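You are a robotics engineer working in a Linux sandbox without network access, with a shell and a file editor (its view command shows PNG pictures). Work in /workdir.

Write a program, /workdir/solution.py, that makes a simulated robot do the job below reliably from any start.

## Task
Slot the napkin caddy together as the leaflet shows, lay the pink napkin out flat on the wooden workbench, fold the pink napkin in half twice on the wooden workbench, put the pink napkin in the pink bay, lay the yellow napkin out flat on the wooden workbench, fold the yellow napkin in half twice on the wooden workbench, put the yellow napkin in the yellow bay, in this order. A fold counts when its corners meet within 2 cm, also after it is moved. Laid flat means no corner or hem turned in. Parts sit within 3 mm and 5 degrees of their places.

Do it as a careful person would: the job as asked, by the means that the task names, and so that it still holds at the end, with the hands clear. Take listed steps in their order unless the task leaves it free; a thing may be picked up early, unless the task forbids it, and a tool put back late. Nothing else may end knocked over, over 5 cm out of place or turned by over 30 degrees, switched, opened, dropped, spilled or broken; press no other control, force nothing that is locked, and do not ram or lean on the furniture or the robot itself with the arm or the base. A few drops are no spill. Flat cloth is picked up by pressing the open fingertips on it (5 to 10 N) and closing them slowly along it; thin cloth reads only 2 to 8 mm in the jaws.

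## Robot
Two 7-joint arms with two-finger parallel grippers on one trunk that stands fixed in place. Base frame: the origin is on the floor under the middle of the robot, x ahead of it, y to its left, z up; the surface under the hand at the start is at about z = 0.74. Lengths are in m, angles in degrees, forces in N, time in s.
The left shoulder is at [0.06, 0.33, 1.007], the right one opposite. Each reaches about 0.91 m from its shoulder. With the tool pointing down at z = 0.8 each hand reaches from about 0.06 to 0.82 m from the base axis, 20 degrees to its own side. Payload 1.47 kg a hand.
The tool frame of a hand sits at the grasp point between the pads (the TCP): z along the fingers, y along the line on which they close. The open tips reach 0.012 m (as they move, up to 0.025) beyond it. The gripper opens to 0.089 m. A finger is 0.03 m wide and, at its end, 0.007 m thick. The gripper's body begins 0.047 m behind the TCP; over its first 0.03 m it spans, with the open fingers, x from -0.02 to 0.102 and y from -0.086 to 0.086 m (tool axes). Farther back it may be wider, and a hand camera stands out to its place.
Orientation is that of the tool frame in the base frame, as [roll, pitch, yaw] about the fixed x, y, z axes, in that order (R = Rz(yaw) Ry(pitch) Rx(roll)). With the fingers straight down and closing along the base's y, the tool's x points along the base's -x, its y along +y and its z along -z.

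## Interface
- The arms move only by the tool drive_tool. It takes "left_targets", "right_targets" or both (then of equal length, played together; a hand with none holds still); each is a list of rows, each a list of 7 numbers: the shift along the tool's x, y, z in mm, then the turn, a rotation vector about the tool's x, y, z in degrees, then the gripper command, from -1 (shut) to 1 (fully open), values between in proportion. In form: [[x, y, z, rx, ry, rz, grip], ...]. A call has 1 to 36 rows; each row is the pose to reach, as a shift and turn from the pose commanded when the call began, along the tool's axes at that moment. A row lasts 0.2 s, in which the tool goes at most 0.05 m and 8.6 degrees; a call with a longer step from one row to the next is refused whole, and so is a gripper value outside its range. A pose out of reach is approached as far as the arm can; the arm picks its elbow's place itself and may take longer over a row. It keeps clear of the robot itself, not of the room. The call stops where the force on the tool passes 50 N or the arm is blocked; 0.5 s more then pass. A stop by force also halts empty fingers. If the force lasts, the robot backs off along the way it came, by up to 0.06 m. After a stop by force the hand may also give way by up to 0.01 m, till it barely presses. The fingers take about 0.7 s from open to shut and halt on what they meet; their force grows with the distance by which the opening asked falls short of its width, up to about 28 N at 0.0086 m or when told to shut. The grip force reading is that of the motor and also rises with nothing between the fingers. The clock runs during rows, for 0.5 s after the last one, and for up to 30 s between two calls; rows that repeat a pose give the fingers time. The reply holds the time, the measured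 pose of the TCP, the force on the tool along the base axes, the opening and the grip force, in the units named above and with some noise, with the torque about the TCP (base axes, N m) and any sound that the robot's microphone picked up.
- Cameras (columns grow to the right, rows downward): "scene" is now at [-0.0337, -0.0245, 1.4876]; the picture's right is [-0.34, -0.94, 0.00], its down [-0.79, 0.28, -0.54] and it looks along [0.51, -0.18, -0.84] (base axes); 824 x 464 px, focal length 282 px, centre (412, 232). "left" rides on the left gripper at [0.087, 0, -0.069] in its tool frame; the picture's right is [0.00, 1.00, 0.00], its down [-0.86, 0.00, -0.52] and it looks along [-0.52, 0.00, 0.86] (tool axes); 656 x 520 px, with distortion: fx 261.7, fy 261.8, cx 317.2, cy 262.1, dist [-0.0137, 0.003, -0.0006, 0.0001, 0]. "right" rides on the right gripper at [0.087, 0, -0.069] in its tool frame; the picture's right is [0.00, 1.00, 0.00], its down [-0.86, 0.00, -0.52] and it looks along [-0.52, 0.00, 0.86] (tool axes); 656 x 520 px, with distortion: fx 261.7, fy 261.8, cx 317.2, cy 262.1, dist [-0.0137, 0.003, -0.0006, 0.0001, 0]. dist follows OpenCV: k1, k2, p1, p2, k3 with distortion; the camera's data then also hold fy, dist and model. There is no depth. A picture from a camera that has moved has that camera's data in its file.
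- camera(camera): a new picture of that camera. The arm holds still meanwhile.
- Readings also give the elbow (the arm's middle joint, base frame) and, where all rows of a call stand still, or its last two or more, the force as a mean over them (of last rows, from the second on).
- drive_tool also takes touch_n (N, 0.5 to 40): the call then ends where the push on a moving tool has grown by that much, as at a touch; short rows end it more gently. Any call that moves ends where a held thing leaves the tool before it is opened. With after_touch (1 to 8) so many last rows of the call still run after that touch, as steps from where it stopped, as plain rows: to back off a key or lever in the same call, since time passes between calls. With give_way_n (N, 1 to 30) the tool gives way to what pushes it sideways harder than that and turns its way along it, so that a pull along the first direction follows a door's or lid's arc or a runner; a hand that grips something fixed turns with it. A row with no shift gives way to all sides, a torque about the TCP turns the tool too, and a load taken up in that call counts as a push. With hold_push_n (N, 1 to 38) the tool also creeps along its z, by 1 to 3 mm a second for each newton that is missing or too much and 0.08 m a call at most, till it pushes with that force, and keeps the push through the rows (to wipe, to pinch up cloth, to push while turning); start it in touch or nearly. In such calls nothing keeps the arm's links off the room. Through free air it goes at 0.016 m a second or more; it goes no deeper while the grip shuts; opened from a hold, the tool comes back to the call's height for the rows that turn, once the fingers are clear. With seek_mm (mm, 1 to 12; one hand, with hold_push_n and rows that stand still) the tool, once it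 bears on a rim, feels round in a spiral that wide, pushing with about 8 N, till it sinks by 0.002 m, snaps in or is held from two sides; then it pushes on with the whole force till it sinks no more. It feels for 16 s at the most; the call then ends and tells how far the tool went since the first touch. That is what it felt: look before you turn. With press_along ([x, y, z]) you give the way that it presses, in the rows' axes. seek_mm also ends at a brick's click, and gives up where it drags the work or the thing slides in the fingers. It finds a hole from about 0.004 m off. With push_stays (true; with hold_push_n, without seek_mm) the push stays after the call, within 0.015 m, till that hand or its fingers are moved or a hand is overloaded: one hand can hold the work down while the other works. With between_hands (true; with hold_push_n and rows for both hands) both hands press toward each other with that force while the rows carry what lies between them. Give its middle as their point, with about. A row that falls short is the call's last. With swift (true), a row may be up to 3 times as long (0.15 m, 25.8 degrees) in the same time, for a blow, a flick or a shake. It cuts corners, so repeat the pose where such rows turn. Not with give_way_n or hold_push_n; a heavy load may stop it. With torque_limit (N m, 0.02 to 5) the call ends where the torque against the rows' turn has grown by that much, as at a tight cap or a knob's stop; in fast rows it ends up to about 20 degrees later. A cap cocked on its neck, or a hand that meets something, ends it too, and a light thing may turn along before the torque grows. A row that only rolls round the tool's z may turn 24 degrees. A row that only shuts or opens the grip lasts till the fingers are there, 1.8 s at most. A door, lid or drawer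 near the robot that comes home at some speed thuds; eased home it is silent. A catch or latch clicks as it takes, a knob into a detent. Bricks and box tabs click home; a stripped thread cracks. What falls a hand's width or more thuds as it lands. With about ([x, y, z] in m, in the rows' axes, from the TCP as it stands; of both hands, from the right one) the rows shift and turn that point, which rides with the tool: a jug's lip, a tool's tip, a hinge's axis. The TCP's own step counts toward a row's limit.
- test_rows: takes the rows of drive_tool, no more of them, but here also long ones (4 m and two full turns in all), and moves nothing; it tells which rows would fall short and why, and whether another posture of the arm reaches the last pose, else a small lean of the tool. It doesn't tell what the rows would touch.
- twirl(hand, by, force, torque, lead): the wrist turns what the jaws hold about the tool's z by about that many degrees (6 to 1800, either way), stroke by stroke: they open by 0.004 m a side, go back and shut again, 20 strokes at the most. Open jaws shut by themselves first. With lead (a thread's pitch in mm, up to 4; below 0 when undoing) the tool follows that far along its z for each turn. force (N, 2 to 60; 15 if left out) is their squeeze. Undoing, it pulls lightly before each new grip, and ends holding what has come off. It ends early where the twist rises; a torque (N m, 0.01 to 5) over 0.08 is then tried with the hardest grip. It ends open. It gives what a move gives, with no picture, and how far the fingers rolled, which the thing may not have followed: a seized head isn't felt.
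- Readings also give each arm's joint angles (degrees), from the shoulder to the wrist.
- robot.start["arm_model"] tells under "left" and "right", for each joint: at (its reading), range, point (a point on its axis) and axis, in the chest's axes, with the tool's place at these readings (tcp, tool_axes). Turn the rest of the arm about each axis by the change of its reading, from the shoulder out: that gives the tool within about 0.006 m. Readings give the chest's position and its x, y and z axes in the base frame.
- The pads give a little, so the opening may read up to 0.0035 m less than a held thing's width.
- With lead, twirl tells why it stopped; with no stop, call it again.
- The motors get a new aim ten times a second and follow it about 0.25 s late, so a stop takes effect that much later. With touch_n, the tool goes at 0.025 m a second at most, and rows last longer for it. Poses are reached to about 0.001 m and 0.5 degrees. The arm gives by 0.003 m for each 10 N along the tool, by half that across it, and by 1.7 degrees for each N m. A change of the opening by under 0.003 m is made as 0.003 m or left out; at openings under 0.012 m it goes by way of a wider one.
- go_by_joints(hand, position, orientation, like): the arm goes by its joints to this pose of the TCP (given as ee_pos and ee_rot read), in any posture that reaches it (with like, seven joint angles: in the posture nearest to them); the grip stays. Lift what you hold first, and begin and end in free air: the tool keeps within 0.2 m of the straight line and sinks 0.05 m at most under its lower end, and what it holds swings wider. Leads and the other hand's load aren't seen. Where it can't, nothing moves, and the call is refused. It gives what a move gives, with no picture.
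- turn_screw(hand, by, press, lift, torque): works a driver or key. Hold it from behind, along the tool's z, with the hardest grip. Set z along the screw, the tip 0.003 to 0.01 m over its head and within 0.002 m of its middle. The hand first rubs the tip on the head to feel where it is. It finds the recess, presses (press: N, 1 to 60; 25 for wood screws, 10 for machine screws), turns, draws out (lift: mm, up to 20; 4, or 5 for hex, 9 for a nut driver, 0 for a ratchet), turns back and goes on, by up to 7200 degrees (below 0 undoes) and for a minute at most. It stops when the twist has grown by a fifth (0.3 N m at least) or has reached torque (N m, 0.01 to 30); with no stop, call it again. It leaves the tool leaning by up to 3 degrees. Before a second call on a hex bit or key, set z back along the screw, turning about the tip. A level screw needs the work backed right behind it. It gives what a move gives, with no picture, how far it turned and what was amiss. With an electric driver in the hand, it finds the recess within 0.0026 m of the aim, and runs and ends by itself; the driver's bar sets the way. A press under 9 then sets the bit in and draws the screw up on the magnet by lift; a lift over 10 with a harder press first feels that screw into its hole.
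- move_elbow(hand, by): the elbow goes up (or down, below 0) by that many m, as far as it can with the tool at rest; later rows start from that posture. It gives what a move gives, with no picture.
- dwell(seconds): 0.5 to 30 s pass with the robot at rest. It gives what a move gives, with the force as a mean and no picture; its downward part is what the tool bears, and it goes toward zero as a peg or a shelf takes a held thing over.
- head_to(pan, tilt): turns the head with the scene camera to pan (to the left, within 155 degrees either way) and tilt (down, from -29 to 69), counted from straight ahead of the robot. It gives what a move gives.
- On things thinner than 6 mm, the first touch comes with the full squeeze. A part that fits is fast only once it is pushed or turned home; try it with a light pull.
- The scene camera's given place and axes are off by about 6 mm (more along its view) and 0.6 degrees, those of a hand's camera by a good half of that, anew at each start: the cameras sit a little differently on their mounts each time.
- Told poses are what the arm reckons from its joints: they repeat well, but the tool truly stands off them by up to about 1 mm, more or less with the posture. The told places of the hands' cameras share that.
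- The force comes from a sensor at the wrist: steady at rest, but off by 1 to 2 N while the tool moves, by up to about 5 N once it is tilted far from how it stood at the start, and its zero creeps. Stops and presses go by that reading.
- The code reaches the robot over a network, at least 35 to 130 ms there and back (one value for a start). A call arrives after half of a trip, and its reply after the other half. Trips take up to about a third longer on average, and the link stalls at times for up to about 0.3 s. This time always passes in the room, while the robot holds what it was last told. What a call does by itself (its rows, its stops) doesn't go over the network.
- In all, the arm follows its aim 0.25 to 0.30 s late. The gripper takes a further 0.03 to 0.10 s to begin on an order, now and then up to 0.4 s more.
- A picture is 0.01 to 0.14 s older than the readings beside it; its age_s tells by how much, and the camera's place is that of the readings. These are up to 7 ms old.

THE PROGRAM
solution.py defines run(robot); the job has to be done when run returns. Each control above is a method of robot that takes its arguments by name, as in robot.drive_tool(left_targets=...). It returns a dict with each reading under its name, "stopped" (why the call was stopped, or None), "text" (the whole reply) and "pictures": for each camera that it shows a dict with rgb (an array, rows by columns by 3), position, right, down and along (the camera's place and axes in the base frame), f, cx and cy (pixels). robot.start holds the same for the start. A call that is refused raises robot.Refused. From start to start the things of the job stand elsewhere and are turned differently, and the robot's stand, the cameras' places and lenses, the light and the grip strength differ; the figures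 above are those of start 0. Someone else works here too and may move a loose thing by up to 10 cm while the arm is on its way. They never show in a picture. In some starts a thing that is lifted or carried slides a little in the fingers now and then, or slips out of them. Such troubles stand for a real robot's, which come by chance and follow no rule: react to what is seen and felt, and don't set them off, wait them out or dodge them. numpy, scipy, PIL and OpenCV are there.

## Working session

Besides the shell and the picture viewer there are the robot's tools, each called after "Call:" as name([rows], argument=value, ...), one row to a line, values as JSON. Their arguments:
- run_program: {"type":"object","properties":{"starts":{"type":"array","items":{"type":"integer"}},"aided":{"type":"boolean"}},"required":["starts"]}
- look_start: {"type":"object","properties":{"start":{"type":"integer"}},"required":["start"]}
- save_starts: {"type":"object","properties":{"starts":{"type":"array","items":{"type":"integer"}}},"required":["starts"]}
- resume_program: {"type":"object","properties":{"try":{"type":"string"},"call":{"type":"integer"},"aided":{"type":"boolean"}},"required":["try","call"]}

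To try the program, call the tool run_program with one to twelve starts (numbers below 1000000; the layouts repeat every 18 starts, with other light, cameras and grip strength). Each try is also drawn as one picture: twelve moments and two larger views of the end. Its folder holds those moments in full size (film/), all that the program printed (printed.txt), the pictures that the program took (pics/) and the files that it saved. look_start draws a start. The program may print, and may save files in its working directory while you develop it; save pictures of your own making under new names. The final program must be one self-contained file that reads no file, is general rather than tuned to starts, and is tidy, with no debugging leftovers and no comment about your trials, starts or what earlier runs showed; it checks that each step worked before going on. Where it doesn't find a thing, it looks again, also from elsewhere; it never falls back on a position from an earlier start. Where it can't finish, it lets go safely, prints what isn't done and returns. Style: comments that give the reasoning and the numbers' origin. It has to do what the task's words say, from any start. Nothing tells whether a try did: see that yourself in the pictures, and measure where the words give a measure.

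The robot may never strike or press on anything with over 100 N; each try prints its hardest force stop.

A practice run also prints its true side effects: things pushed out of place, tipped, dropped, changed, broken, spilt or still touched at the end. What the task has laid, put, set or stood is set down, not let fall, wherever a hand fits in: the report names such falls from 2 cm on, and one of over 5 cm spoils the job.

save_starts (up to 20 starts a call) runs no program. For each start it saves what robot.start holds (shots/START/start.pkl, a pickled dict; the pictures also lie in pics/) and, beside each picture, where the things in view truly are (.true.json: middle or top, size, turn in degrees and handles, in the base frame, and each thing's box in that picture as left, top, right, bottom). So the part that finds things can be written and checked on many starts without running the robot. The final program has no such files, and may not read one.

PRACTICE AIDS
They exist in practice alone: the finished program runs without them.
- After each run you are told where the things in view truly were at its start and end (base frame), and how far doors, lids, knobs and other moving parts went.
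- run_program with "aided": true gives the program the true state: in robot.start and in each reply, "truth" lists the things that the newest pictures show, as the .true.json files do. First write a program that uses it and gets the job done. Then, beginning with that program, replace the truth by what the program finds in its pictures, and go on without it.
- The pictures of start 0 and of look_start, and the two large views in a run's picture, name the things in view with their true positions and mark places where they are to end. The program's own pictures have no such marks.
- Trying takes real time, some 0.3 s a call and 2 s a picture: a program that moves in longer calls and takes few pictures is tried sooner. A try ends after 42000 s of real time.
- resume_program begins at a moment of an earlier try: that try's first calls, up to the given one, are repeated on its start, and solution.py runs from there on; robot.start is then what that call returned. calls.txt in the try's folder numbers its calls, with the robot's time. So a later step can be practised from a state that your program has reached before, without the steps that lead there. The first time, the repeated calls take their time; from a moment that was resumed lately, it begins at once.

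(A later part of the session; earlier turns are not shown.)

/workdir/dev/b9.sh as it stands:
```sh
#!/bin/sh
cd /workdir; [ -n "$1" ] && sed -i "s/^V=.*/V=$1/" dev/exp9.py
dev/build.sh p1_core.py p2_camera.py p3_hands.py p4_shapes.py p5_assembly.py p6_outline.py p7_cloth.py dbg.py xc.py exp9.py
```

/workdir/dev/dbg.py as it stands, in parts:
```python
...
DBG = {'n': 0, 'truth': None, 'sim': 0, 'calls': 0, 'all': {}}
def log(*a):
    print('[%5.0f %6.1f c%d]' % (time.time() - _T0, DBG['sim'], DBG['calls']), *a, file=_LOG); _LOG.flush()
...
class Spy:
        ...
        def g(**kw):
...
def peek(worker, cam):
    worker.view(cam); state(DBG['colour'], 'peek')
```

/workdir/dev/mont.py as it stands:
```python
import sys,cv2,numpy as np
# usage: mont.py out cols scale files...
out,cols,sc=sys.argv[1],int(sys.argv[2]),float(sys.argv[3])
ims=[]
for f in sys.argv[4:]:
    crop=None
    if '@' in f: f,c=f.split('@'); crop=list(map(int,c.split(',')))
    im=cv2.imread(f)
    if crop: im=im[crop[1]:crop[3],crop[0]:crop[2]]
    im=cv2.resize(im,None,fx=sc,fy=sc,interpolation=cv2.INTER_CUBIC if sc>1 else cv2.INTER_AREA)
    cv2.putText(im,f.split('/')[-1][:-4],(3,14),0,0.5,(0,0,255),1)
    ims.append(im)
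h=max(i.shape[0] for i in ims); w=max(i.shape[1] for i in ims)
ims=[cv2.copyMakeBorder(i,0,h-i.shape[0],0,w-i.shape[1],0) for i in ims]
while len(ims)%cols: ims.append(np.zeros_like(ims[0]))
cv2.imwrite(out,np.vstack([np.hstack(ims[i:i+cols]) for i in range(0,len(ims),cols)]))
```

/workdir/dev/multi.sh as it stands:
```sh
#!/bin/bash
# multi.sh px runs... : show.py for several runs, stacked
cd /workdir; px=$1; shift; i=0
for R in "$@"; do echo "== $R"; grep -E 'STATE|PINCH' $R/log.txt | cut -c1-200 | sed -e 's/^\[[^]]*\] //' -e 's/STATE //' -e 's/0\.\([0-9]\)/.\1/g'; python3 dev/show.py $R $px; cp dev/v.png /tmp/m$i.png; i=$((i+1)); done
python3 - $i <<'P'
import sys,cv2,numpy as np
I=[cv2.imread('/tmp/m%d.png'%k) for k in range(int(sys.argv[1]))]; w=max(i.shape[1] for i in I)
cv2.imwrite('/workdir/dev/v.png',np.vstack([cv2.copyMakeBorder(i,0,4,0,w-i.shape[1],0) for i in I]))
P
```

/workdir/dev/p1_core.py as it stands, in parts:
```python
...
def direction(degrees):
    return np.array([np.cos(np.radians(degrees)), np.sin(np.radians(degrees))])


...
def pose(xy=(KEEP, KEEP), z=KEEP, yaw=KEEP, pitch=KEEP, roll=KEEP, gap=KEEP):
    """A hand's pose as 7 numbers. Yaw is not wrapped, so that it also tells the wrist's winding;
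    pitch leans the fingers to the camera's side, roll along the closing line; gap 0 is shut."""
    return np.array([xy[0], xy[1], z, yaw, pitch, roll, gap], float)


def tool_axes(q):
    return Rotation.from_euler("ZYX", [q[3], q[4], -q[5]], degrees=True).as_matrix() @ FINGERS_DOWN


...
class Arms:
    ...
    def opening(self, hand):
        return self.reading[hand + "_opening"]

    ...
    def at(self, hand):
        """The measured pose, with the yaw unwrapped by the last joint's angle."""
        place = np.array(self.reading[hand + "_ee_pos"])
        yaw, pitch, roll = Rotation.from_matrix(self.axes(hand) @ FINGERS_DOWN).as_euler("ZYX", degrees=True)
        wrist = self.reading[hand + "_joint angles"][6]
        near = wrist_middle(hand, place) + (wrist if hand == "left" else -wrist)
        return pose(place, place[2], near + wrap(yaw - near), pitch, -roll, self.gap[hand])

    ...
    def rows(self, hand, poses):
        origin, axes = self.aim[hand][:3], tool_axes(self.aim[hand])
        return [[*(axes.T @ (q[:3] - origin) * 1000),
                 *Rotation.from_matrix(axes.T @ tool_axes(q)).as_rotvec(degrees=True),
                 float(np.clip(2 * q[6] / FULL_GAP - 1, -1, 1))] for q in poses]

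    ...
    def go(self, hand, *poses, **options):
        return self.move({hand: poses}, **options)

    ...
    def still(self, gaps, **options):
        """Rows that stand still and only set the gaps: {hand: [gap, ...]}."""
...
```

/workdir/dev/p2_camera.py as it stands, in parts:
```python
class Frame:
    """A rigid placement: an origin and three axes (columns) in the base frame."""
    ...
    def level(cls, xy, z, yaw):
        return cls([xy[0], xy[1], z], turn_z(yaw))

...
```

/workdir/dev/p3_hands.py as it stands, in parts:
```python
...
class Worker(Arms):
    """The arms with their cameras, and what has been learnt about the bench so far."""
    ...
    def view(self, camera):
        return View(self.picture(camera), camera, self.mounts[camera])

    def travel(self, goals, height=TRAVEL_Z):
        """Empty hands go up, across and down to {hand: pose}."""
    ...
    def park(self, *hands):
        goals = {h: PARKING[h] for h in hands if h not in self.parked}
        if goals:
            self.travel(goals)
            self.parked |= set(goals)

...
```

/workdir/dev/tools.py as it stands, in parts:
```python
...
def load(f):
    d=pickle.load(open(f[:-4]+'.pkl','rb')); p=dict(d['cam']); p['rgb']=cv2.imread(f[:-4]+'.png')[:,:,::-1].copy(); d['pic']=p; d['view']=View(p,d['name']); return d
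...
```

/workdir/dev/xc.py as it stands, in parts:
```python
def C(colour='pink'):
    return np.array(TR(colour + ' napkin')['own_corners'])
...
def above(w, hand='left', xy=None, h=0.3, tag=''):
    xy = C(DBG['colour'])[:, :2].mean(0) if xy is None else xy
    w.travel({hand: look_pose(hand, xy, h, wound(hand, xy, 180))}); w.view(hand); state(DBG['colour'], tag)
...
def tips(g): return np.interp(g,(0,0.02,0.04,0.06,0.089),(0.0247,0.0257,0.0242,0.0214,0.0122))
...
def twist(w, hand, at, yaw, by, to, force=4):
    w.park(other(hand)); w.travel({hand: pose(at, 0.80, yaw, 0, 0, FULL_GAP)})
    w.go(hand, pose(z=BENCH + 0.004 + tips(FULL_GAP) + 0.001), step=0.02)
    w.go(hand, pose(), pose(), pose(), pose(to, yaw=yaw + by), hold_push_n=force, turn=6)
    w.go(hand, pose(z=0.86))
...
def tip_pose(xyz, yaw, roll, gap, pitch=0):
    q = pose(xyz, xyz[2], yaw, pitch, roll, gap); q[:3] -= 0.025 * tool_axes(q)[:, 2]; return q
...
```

View /workdir/dev/v.png

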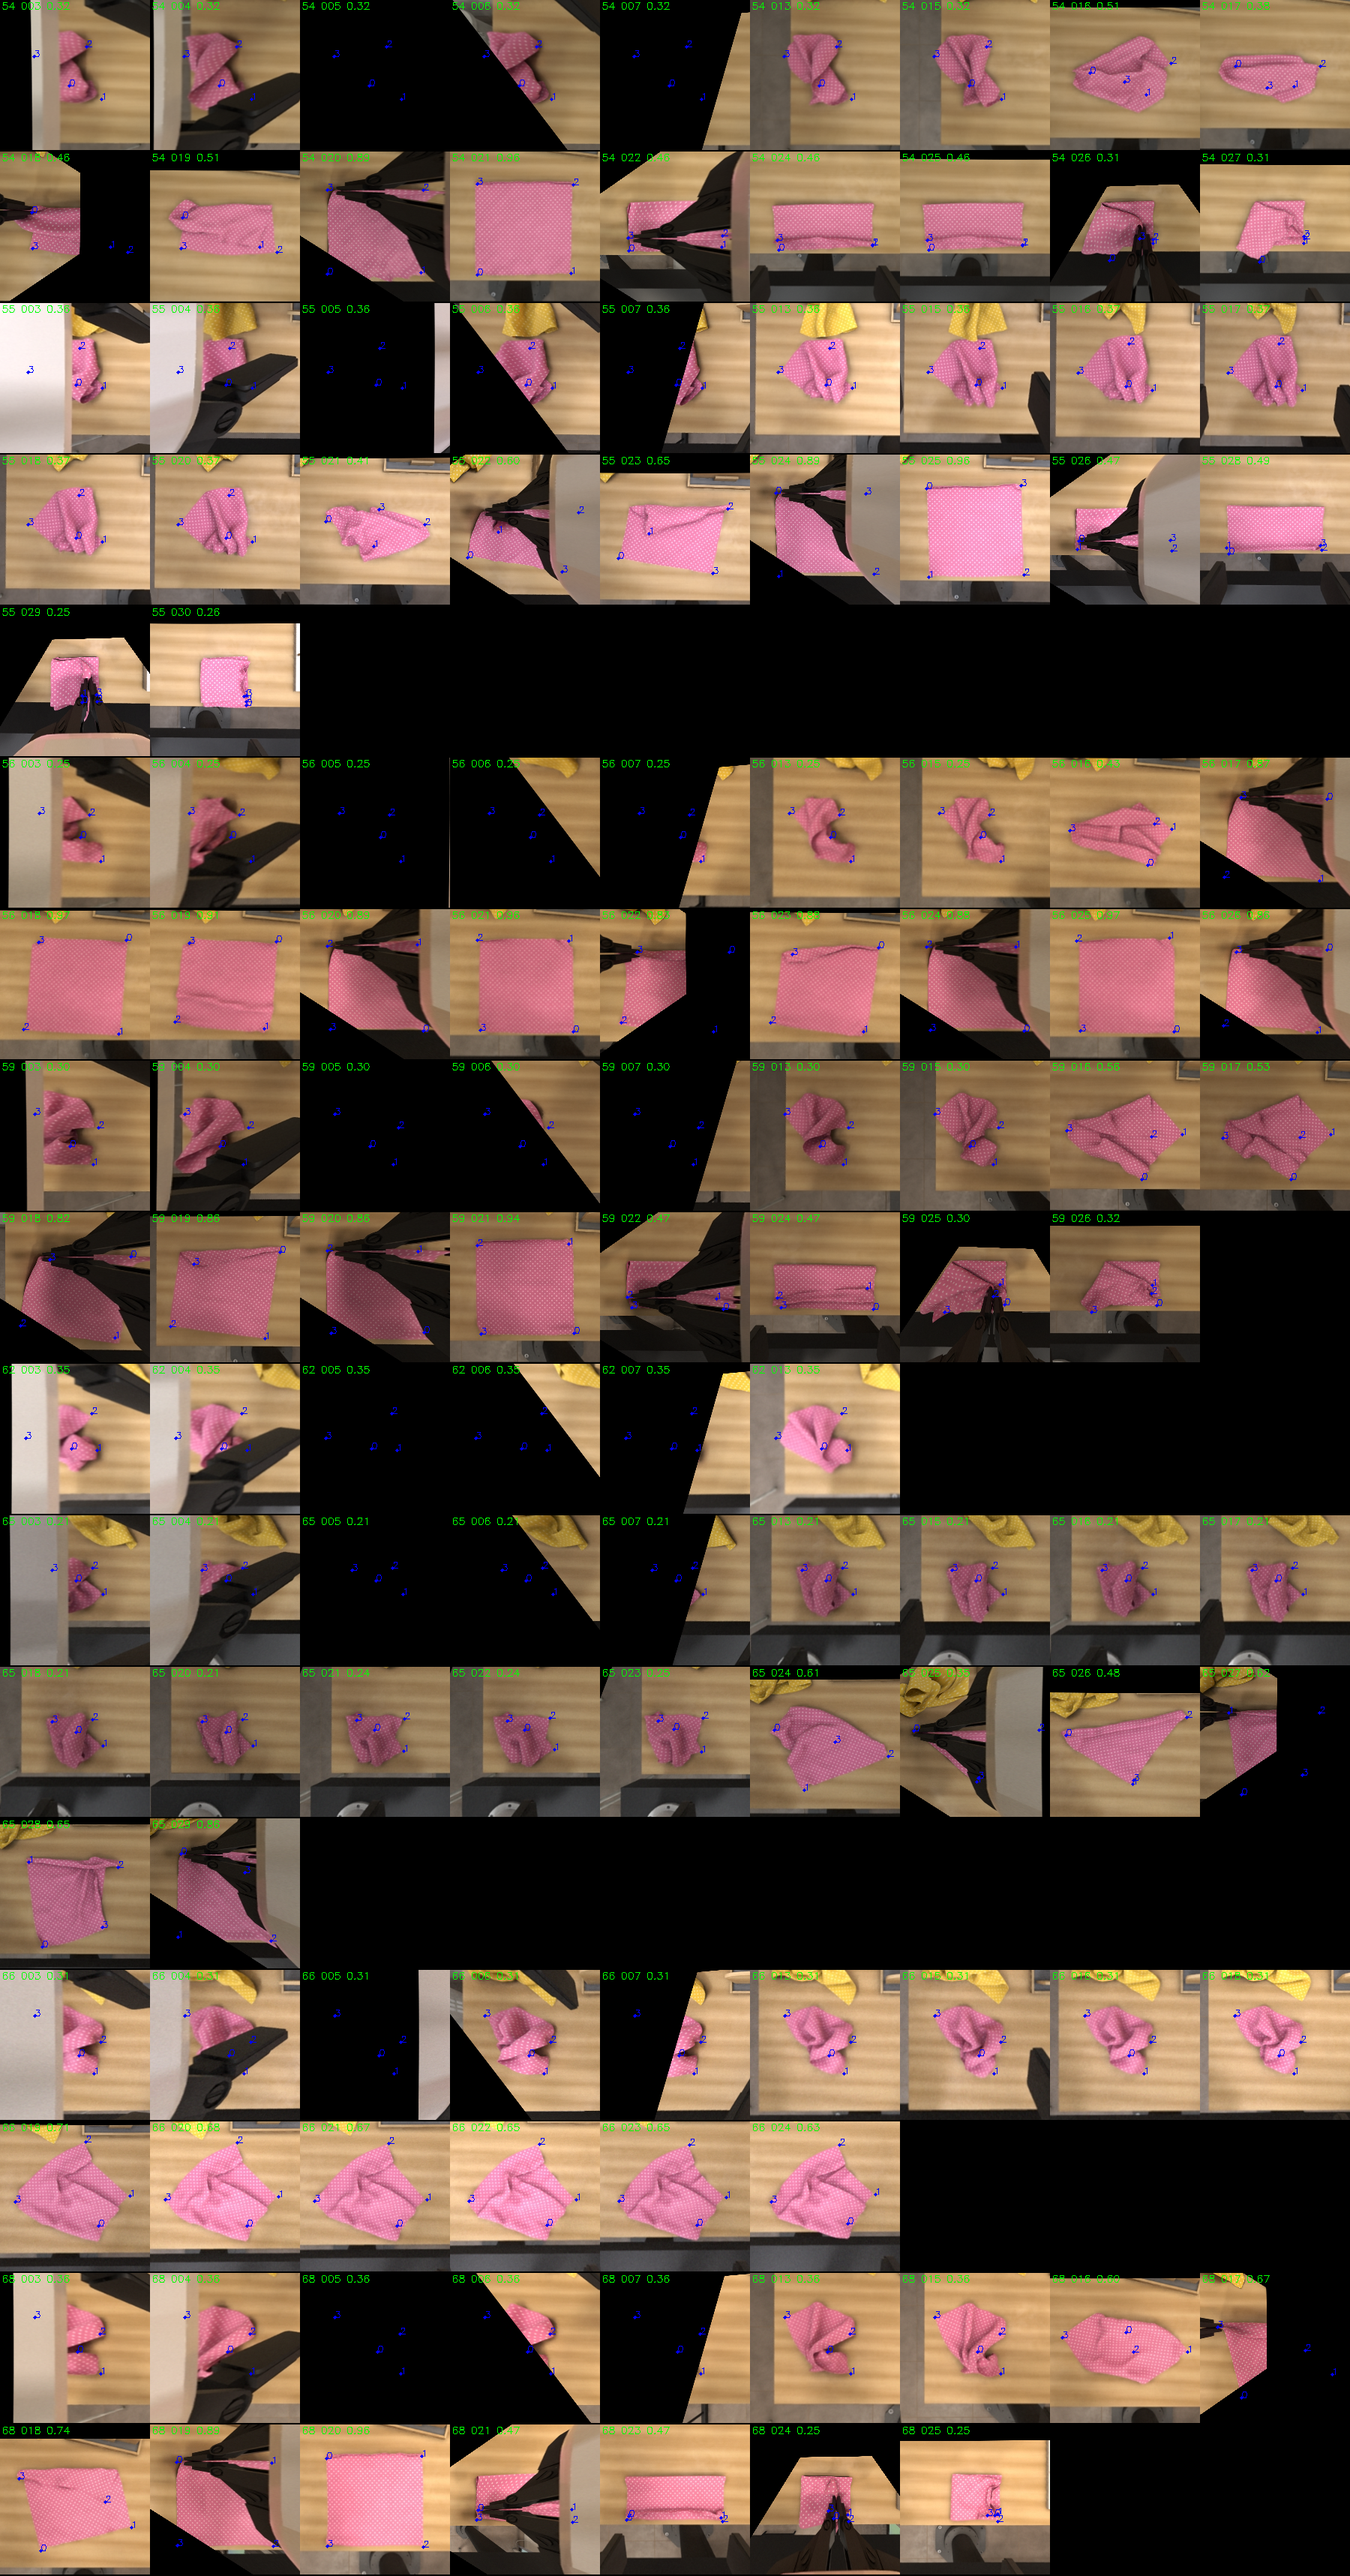

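```bash
cd /workdir
python3 - <<'E'
import json,glob
for n in range(18):
    f=glob.glob(f'/workdir/shots/{n}/**/*scene*.true.json',recursive=True)[0]
    T=json.load(open(f))['things']; d={t['name']:t for t in T}
    b=d['wooden workbench']; g=lambda k,f='top':(d[k][f][:2] if k in d else None)
    print(n,'x0 %.3f left %.3f'%(b['top'][0]-b['size'][1]/2-.008,b['top'][1]+.768),b['yaw'],'P',g('pink bay'),'Y',g('yellow bay'),d.get('napkin caddy',{}).get('yaw'),'tray',g('board tray','centre'),d.get('board tray',{}).get('yaw'),'pn',g('pink napkin','centre'),'yn',g('yellow napkin','centre'))
E
cat > dev/exp9.py <<'E'
V=1
def run(robot):
    robot=Spy(robot); w=Worker(robot); w.park('left'); hand='right'
    for yaw,y,tilt,gap,deep in ((-90,0.0,25,0.065,0.015),(-90,0.0,30,0.065,0.018),(-90,0.0,35,0.07,0.021),(-90,0.1,30,0.065,0.018),(-90,-0.08,30,0.065,0.018),(-270,0.0,30,0.065,0.018),(-270,-0.06,30,0.065,0.018)):
        O=np.array([-1.,0,0]); G=np.array([0.196,y,0.741]); up=-np.cos(np.radians(tilt))*O+[0,0,np.sin(np.radians(tilt))]
        roll=tilt*np.sign(direction(yaw-90)@-O[:2])
        def low(p,g):
            q=pose(p,p[2],yaw,0,roll,g); q[:3]+=g/2*up-tips(g)*tool_axes(q)[:,2]; return q
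        back=low(G+0.015*O-[0,0,deep],gap)
        w.travel({hand:pose(back[:2]+[0.06,0],0.9,yaw,0,0,gap)}); w.go(hand,pose(back,0.82,*back[3:]))
        log('CASE',yaw,y,tilt,gap,deep,'err',(w.at(hand)-pose(back,0.82,*back[3:]))*[1000,1000,1000,1,1,1,1],w.reading['right_joint angles'])
        log('CASE test',robot.test_rows(right_targets=w.rows(hand,[back]))['text'][:300])
        s=w.go(hand,back,step=0.005,touch_n=4); log('CASE down',s,(w.at(hand)-back)*[1000,1000,1000,1,1,1,1])
        w.view('scene'); w.go(hand,pose(z=0.88))
E
dev/b9.sh
```

```text
0 x0 0.250 left 0.308 -90.0 P [0.389, -0.39] Y [0.556, -0.39] -90.0 tray [0.674, -0.14] -97.0 pn [0.435, 0.223] yn [0.672, 0.172]
1 x0 0.250 left 0.408 -90.0 P [0.389, -0.29] Y [0.556, -0.29] -90.0 tray [0.641, -0.058] -91.0 pn [0.404, 0.218] yn [0.616, 0.237]
2 x0 0.250 left 0.558 -90.0 P [0.389, -0.14] Y [0.556, -0.14] -90.0 tray None None pn [0.417, 0.412] yn [0.631, 0.355]
3 x0 0.300 left 0.558 -90.0 P [0.439, -0.14] Y [0.606, -0.14] -90.0 tray [0.675, 0.111] -90.0 pn [0.47, 0.436] yn [0.668, 0.355]
4 x0 0.250 left 0.408 -90.0 P [0.454, -0.252] Y [0.621, -0.258] -92.0 tray [0.651, -0.032] -85.0 pn [0.421, 0.315] yn [0.653, 0.235]
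5 x0 0.250 left 0.408 -90.0 P [0.389, -0.29] Y [0.556, -0.29] -90.0 tray [0.617, -0.027] -93.0 pn [0.395, 0.307] yn [0.672, 0.199]
6 x0 0.250 left 0.408 -90.0 P [0.389, -0.29] Y [0.556, -0.29] -90.0 tray [0.656, -0.038] -76.0 pn [0.404, 0.313] yn [0.631, 0.215]
7 x0 0.250 left 0.458 -90.0 P [0.389, -0.24] Y [0.556, -0.24] -90.0 tray None None pn [0.356, 0.361] yn [0.626, 0.293]
8 x0 0.200 left 0.458 -90.0 P [0.315, -0.21] Y [0.481, -0.224] -95.0 tray [0.578, 0.026] -87.0 pn [0.339, 0.346] yn [0.577, 0.254]
9 x0 0.200 left 0.458 -90.0 P [0.471, -0.232] Y [0.637, -0.224] -88.0 tray [0.623, 0.002] -86.0 pn [0.346, 0.275] yn [0.566, 0.237]
10 x0 0.200 left 0.458 -90.0 P [0.339, -0.24] Y [0.506, -0.24] -90.0 tray [0.607, 0.0] -109.0 pn [0.345, 0.291] yn [0.61, 0.263]
11 x0 0.200 left 0.408 -90.0 P [0.482, -0.282] Y [0.316, -0.29] 93.0 tray [0.631, -0.028] -89.0 pn [0.283, 0.268] yn [0.485, 0.229]
12 x0 0.200 left 0.258 -90.0 P [0.366, -0.399] Y [0.53, -0.433] -102.0 tray [0.603, -0.17] -90.0 pn [0.377, 0.083] yn [0.571, 0.121]
13 x0 0.250 left 0.508 -90.0 P [0.389, -0.19] Y [0.556, -0.19] -90.0 tray [0.654, 0.04] -78.0 pn [0.358, 0.397] yn [0.614, 0.359]
14 x0 0.300 left 0.458 -90.0 P [0.439, -0.24] Y [0.606, -0.24] -90.0 tray [0.706, 0.008] -103.0 pn [0.451, 0.324] yn [0.725, 0.288]
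15 x0 0.250 left 0.408 -90.0 P [0.389, -0.29] Y [0.556, -0.29] -90.0 tray [0.63, -0.039] -90.0 pn [0.375, 0.245] yn [0.615, 0.284]
16 x0 0.200 left 0.458 -90.0 P [0.339, -0.24] Y [0.506, -0.24] -90.0 tray [0.6, -0.012] -80.0 pn [0.344, 0.329] yn [0.544, 0.315]
17 x0 0.200 left 0.458 -90.0 P [0.339, -0.24] Y [0.506, -0.24] -90.0 tray [0.607, 0.009] -90.0 pn [0.35, 0.296] yn [0.605, 0.267]
```

Call:
run_program(starts=[62], aided=true)

```text
start 62: the program ran to its end; ended at 69 s after 54 calls; force stops 0; side effects: none; picture: runs/044_start62/film.png
truly, at the start (base frame, m): caddy side middle [0.443, -0.466, 0.762], turned -78.0 degrees; caddy side middle [0.433, -0.417, 0.762], turned 102.0 degrees; caddy end board middle [0.518, 0.023, 0.776], turned -87.0 degrees; caddy end board middle [0.578, 0.026, 0.776], turned -87.0 degrees; caddy divider middle [0.638, 0.029, 0.796], turned -87.0 degrees; pink napkin middle [0.339, 0.346, 0.754], its own corners [[0.312, 0.355, 0.741], [0.309, 0.287, 0.741], [0.407, 0.301, 0.741], [0.34, 0.477, 0.731]], 35% lying open; wooden workbench top [0.598, -0.31, 0.74], turned -90.0 degrees; pink bay top [0.315, -0.21, 0.748], turned -95.0 degrees; yellow napkin middle [0.577, 0.254, 0.753], its own corners [[0.659, 0.335, 0.749], [0.598, 0.313, 0.741], [0.474, 0.14, 0.742], [0.606, 0.238, 0.751]], 26% lying open; yellow bay top [0.481, -0.224, 0.748], turned -95.0 degrees; napkin caddy middle [0.398, -0.217, 0.756], turned -95.0 degrees; board tray middle [0.578, 0.026, 0.751], turned -87.0 degrees
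truly, at the end (base frame, m): caddy side middle [0.443, -0.466, 0.762], turned -78.0 degrees; caddy side middle [0.433, -0.417, 0.762], turned 102.0 degrees; caddy end board middle [0.518, 0.023, 0.776], turned -87.0 degrees; caddy end board middle [0.578, 0.026, 0.776], turned -87.0 degrees; caddy divider middle [0.638, 0.029, 0.796], turned -87.0 degrees; pink napkin middle [0.339, 0.346, 0.754], its own corners [[0.312, 0.355, 0.741], [0.309, 0.287, 0.741], [0.407, 0.301, 0.741], [0.34, 0.477, 0.731]], 35% lying open; wooden workbench top [0.598, -0.31, 0.74], turned -90.0 degrees; pink bay top [0.315, -0.21, 0.748], turned -95.0 degrees; yellow napkin middle [0.577, 0.254, 0.753], its own corners [[0.659, 0.335, 0.749], [0.598, 0.313, 0.741], [0.474, 0.14, 0.742], [0.606, 0.238, 0.751]], 26% lying open; yellow bay top [0.481, -0.224, 0.748], turned -95.0 degrees; napkin caddy middle [0.398, -0.217, 0.756], turned -95.0 degrees; board tray middle [0.578, 0.026, 0.751], turned -87.0 degrees
```

```bash
cd /workdir; grep -A1 CASE runs/044_start62/log.txt | grep -v '^--' | grep -v pic | sed -e 's/^\[[^]]*\] //' | cut -c1-260; python3 dev/mont.py dev/v.png 3 0.7 runs/044_start62/v00{1,3,6}.png
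```

```text
CASE -90 0.0 25 0.065 0.015 err [-0.5813  0.      0.      0.2     0.2     0.      0.    ] [49.6, -7.5, 26.3, 154.6, -41.5, 32.5, 21.3]
CASE test right hand would fall short: row 1 (row 1: the arm would meet the robot's body; short by 0.013 m and 0.0 degrees; no clear posture reaches the last pose from here)
   {'touch_n': 4} r[0.2022, -0.0003, 0.7695][155.1, -0.2, 90.1] F[-0.2, -0.2, 0.3] o0.0648 j7=38  right hand out of reach, approached as far as the arm can: row 12 (row 12: the arm would meet the robot's body; short by 0.007 m and 0.0 degrees)
CASE down None [ 0.1187 -0.3    11.8075  0.1     0.2     0.1     0.    ]
CASE -90 0.0 30 0.065 0.018 err [-0.0389 -0.3    -0.3    -0.4     0.      0.      0.    ] [55.2, -6.1, 23.9, 153.8, -49.5, 36.7, 31.3]
CASE test right hand would fall short: row 1 (row 1: the arm would meet the robot's body; short by 0.017 m and 0.0 degrees; no clear posture reaches the last pose from here)
   {'touch_n': 4} r[0.1993, -0.0001, 0.7736][150.1, 0.1, 90.1] F[-0.3, 0.0, 0.1] o0.0648 j7=45  right hand out of reach, approached as far as the arm can: row 11 (row 11: the arm would meet the robot's body; short by 0.007 m and 0.0 degrees)
CASE down None [ 0.0611 -0.1    17.1908  0.1    -0.1     0.1     0.    ]
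CASE -90 0.0 35 0.07 0.021 err [-0.0154  0.4    -0.3    -0.1    -0.2    -0.2     0.    ] [59.2, -4.4, 23.1, 153.0, -56.2, 41.1, 39.1]
CASE test right hand would fall short: row 1 (row 1: the arm would meet the robot's body; short by 0.023 m and 0.0 degrees; no clear posture reaches the last pose from here)
   {'touch_n': 4} r[0.199, -0.0001, 0.777][144.9, 0.2, 89.9] F[0.1, -0.2, 0.0] o0.0701 j7=51  right hand out of reach, approached as far as the arm can: row 10 (row 10: the arm would meet the robot's body; short by 0.007 m and 0.0 degrees)
CASE down None [-0.2154 -0.1    21.9937 -0.1    -0.2    -0.1     0.    ]
CASE -90 0.1 30 0.065 0.018 err [ 0.5611 -0.1    -0.1     0.      0.2     0.2     0.    ] [79.9, 10.4, 2.2, 133.9, -48.1, 42.1, 30.6]
CASE test right hand would fall short: row 1 (row 1: the arm would meet the robot's body; short by 0.017 m and 0.0 degrees; no clear posture reaches the last pose from here)
   {'touch_n': 4} r[0.1987, 0.0998, 0.7735][149.8, -0.1, 90.0] F[0.1, 0.0, 0.3] o0.0648 j7=38  right hand out of reach, approached as far as the arm can: row 11 (row 11: the arm would meet the robot's body; short by 0.007 m and 0.0 degrees)
CASE down None [-0.5389 -0.2    17.0908  0.      0.1    -0.2     0.    ]
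CASE -90 -0.08 30 0.065 0.018 err [ 0.0611  0.3    -0.8    -0.1    -0.2     0.1     0.    ] [53.5, -23.8, 23.8, 170.3, -40.8, 30.9, 21.3]
CASE test right hand would fall short: row 1 (row 1: the arm would meet the robot's body; short by 0.017 m and 0.0 degrees; no clear posture reaches the last pose from here)
   {'touch_n': 4} r[0.1992, -0.0795, 0.7739][150.2, 0.2, 89.9] F[0.1, -0.1, 0.2] o0.0648 j7=42  right hand out of reach, approached as far as the arm can: row 11 (row 11: the arm would meet the robot's body; short by 0.007 m and 0.0 degrees)
CASE down None [-0.0389  0.5    17.4908 -0.1    -0.2     0.2     0.    ]
CASE -270 0.0 30 0.065 0.018 err [-0.0389 -0.8    -0.5     0.      0.1     0.1     0.    ] [3.9, -30.3, 82.0, 157.5, -0.1, 24.6, 175.4]
CASE test right hand would fall short: row 1 (row 1: the arm would meet the robot's body; short by 0.017 m and 0.0 degrees; no clear posture reaches the last pose from here)
   {'touch_n': 4} r[0.1996, 0.0001, 0.773][-150.0, -0.1, -89.9] F[0.0, -0.4, 0.4] o0.0648 j7=165  right hand out of reach, approached as far as the arm can: row 11 (row 11: the arm would meet the robot's body; short by 0.007 m and 0.0 degrees)
CASE down None [ 0.3611  0.1    16.5908  0.1     0.1     0.      0.    ]
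CASE -270 -0.06 30 0.065 0.018 err [ 0.5611  0.2    -0.2    -0.2     0.      0.2     0.    ] [23.2, -33.4, 64.4, 168.9, -0.6, 23.9, 175.0]
CASE test right hand would fall short: row 1 (row 1: the arm would meet the robot's body; short by 0.061 m and 0.0 degrees; no clear posture reaches the last pose from here)
   {'touch_n': 4} r[0.1996, -0.0597, 0.8178][-150.1, 0.0, -90.1] F[0.1, 0.2, 0.1] o0.0648 j7=175  right hand out of reach, approached as far as the arm can: row 2 (row 2: the arm would meet the robot's body; short by 0.007 m and 0.0 degrees)
CASE down None [ 0.3611  0.3    61.3908 -0.1     0.     -0.1     0.    ]
```

View /workdir/dev/v.png

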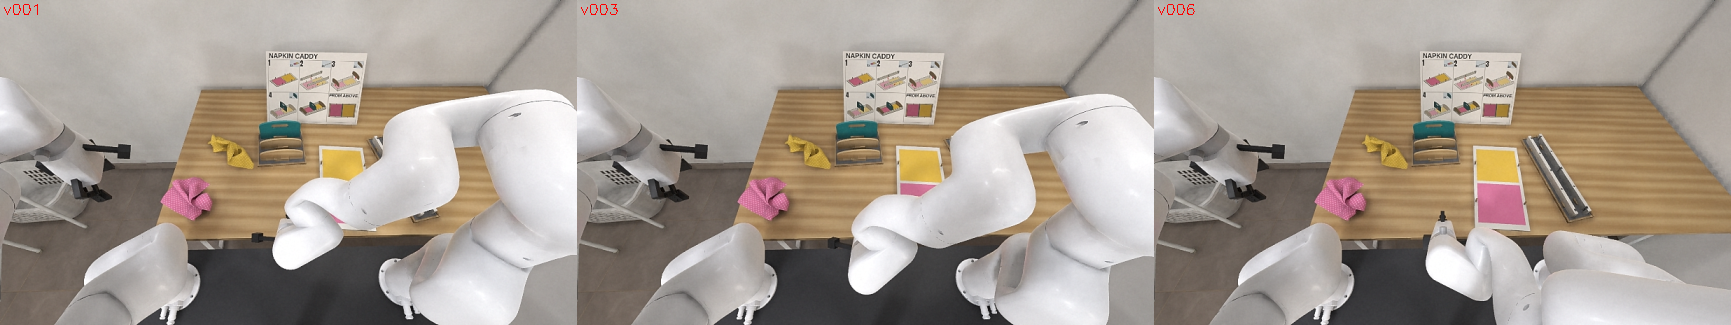

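```bash
cd /workdir
cat > dev/exp9.py <<'E'
V=1
def face(w, g, tilt=70):
    yaw=180; along=np.array([0,1.]); up = np.array([*(-np.cos(np.radians(tilt)) * along), np.sin(np.radians(tilt))]); out = np.array([*along, 0]); G = np.array([*g, 0.741])
    def low(p, gap): return tip_pose(p + gap / 2 * up, yaw, -tilt, gap)
    back = low(G + 0.05 * out - [0, 0, 0.03], 0.06)
    w.travel({'left': pose(back, 0.9, *back[3:])}); w.go('left', back); w.go('left', low(G - [0, 0, 0.03], 0.06), low(G, 0.06), step=0.015); peek(w, 'left')
    w.go('left', *[low(G, gp) for gp in (0.045, 0.03, 0.014, 0, 0)]); log('PINCH', w.opening('left')); peek(w, 'left')
def run(robot):
    robot=Spy(robot); w=Worker(robot); DBG['colour']='pink'; w.parked={'right'}; w.caddy=Frame.level((0.523,-0.24),0.748,0); edge=0.3; ye=0.459
    over,crimp,a={1:(0.015,20,0.02),2:(0.02,20,0.02)}[V]
    w.go('left',pose(z=0.9,pitch=0)); c=C()[:,:2].mean(0); mid=c+[0.062,0.062]
    twist(w,'left',mid,270,-90,[edge+0.12,ye+over-0.062]); above(w,tag='SLID'); c=C()[:,:2].mean(0); d=c[1]-ye-0.004; log('PINCH depth',d)
    g=np.array([c[0]+a,ye+0.004]); face(w,g)
    w.go('left',*[tip_pose([g[0],g[1]-dy,z],180,r,0) for dy,z,r in ((0.01,0.752,-50),(0.025,0.752,0),(0.025,0.752,crimp))],step=0.02); peek(w,'left')
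    w.go('left',*[tip_pose([g[0],g[1]-dy,z],180,r,0) for dy,z,r in ((0.05,0.81,0),(0.08,0.88,0))],step=0.025); peek(w,'scene')
    K=np.array([0.42,0.05,0.99]); u=np.array([0,.7071,-.7071]); v=np.array([0,-.7071,-.7071])
    w.go('left',tip_pose(K+a*u+d*v,270,0,0,-45),step=0.03); peek(w,'scene')
    R=lambda e,gap: tip_pose(K+e*u+0.058*v,-270,0,gap,-45)
    w.travel({'right':R(-0.05,0.07)}); peek(w,'right'); w.go('right',R(0.018,0.07),step=0.02); peek(w,'right'); peek(w,'left'); peek(w,'scene')
    w.still({'right':[0,0]}); log('PINCH',w.opening('right')); w.still({'left':[0.04]}); q=w.aim['left'].copy(); q[:3]-=0.06*v; w.go('left',q); peek(w,'scene')
    w.go('right',tip_pose([0.44,-0.06,0.95],-270,0,0),step=0.025); w.park('left'); peek(w,'scene')
    w.go('right',tip_pose([0.445,-0.06,0.9],0,0,0),step=0.025); peek(w,'right')
    w.go('right',*[tip_pose([0.445,yy,z],0,r,0) for yy,z,r in ((-0.11,0.85,0),(-0.17,0.815,-10),(-0.23,0.785,-20),(-0.285,0.762,-20))],step=0.025); peek(w,'right')
    w.go('right',pose(gap=0.014),pose(gap=0.028),pose(z=0.86),step=0.02); above(w,'right',tag='MOVED')
E
dev/b9.sh
```

```text
(no output)
```

Call:
resume_program(try="040_start68", call=169, aided=true)

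```text
start 68: the program ran to its end; ended at 386 s after 49 calls; force stops 0; side effects: none; picture: runs/045_start68/film.png
truly, at the start (base frame, m): caddy side middle [0.517, -0.445, 0.762], turned -89.0 degrees; caddy side middle [0.517, -0.395, 0.762], turned 91.0 degrees; caddy end board middle [0.648, 0.022, 0.776], turned -103.0 degrees; caddy end board middle [0.706, 0.008, 0.776], turned -103.0 degrees; caddy divider middle [0.765, -0.005, 0.796], turned -103.0 degrees; pink napkin middle [0.451, 0.324, 0.758], its own corners [[0.44, 0.317, 0.744], [0.382, 0.256, 0.751], [0.488, 0.257, 0.741], [0.531, 0.432, 0.741]], 36% lying open; wooden workbench top [0.698, -0.31, 0.74], turned -90.0 degrees; pink bay top [0.439, -0.24, 0.748], turned -90.0 degrees; yellow napkin middle [0.725, 0.288, 0.755], its own corners [[0.774, 0.382, 0.755], [0.74, 0.326, 0.741], [0.639, 0.191, 0.741], [0.768, 0.342, 0.785]], 25% lying open; yellow bay top [0.606, -0.24, 0.748], turned -90.0 degrees; napkin caddy middle [0.523, -0.24, 0.756], turned -90.0 degrees; narrow tray middle [0.517, -0.42, 0.747], turned -89.0 degrees; board tray middle [0.706, 0.008, 0.751], turned -103.0 degrees
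truly, at the end (base frame, m): caddy side middle [0.517, -0.445, 0.762], turned -89.0 degrees; caddy side middle [0.517, -0.395, 0.762], turned 91.0 degrees; caddy end board middle [0.648, 0.022, 0.776], turned -103.0 degrees; caddy end board middle [0.706, 0.008, 0.776], turned -103.0 degrees; caddy divider middle [0.765, -0.005, 0.796], turned -103.0 degrees; pink napkin middle [0.446, -0.248, 0.751], its own corners [[0.507, -0.31, 0.749], [0.504, -0.311, 0.75], [0.501, -0.312, 0.751], [0.511, -0.305, 0.749]], 27% lying open; wooden workbench top [0.698, -0.31, 0.74], turned -90.0 degrees; pink bay top [0.439, -0.24, 0.748], turned -90.0 degrees; yellow napkin middle [0.725, 0.288, 0.755], its own corners [[0.774, 0.382, 0.755], [0.74, 0.326, 0.741], [0.639, 0.191, 0.741], [0.768, 0.342, 0.785]], 25% lying open; yellow bay top [0.606, -0.24, 0.748], turned -90.0 degrees; napkin caddy middle [0.523, -0.24, 0.756], turned -90.0 degrees; narrow tray middle [0.517, -0.42, 0.747], turned -89.0 degrees
```

```bash
cd /workdir; dev/multi.sh 300 runs/045_start68; grep -E 'short|reach|stopp|body' runs/045_start68/log.txt | cut -c1-250
```

```text
== runs/045_start68
SLID open .25 top .756 d [7, 2, 19, 12, 7, 18] [[.358, .475, .745], [.361, .475, .738], [.359, .475, .738], [.361, .469, .756]] 
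PINCH depth .010499999999999902
peek open .25 top .759 d [3, 2, 14, 13, 2, 13] [[.358, .474, .748], [.361, .475, .747], [.359, .474, .746], [.362, .468, .759]] 
PINCH .0031
peek open .25 top .753 d [3, 2, 3, 3, 1, 1] [[.359, .476, .746], [.362, .476, .746], [.36, .475, .745], [.362, .476, .747]] 
peek open .23 top .771 d [7, 3, 2, 3, 4, 4] [[.359, .434, .762], [.362, .432, .768], [.36, .433, .766], [.362, .433, .764]] 
peek open .09 top .896 d [5, 2, 1, 3, 3, 3] [[.358, .383, .891], [.361, .383, .896], [.36, .384, .894], [.361, .383, .893]] 
peek open .08 top .993 d [3, 4, 4, 2, 2, 3] [[.42, .052, .991], [.42, .055, .993], [.419, .051, .993], [.421, .054, .99]] 
peek open .08 top .993 d [3, 4, 4, 2, 2, 3] [[.42, .052, .991], [.42, .055, .993], [.419, .051, .993], [.421, .054, .99]] 
peek open .08 top .993 d [4, 5, 5, 3, 2, 3] [[.42, .051, .991], [.42, .055, .993], [.419, .05, .993], [.421, .054, .99]] 
peek open .08 top .993 d [4, 5, 4, 2, 2, 3] [[.42, .051, .991], [.42, .055, .993], [.419, .05, .993], [.421, .053, .99]] 
peek open .08 top .993 d [3, 4, 4, 2, 2, 3] [[.42, .051, .991], [.42, .054, .993], [.419, .05, .993], [.421, .053, .99]] 
PINCH .0031
peek open .1 top .982 d [38, 5, 58, 18, 43, 52] [[.399, .043, .982], [.388, .014, .96], [.385, .01, .957], [.411, .057, .98]] 
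peek open .07 top .971 d [8, 5, 15, 9, 7, 16] [[.442, .0, .968], [.435, .004, .965], [.435, -.001, .968], [.45, -.003, .963]] 
peek open .07 top .921 d [9, 4, 21, 12, 11, 20] [[.506, -.062, .916], [.504, -.053, .917], [.5, -.053, .918], [.506, -.072, .909]] 
peek open .23 top .783 d [4, 6, 23, 14, 10, 17] [[.505, -.303, .771], [.502, -.302, .774], [.499, -.299, .779], [.506, -.305, .757]] 
MOVED open .27 top .763 d [3, 3, 12, 6, 6, 9] [[.507, -.31, .749], [.504, -.311, .75], [.501, -.312, .751], [.511, -.305, .749]] 
```

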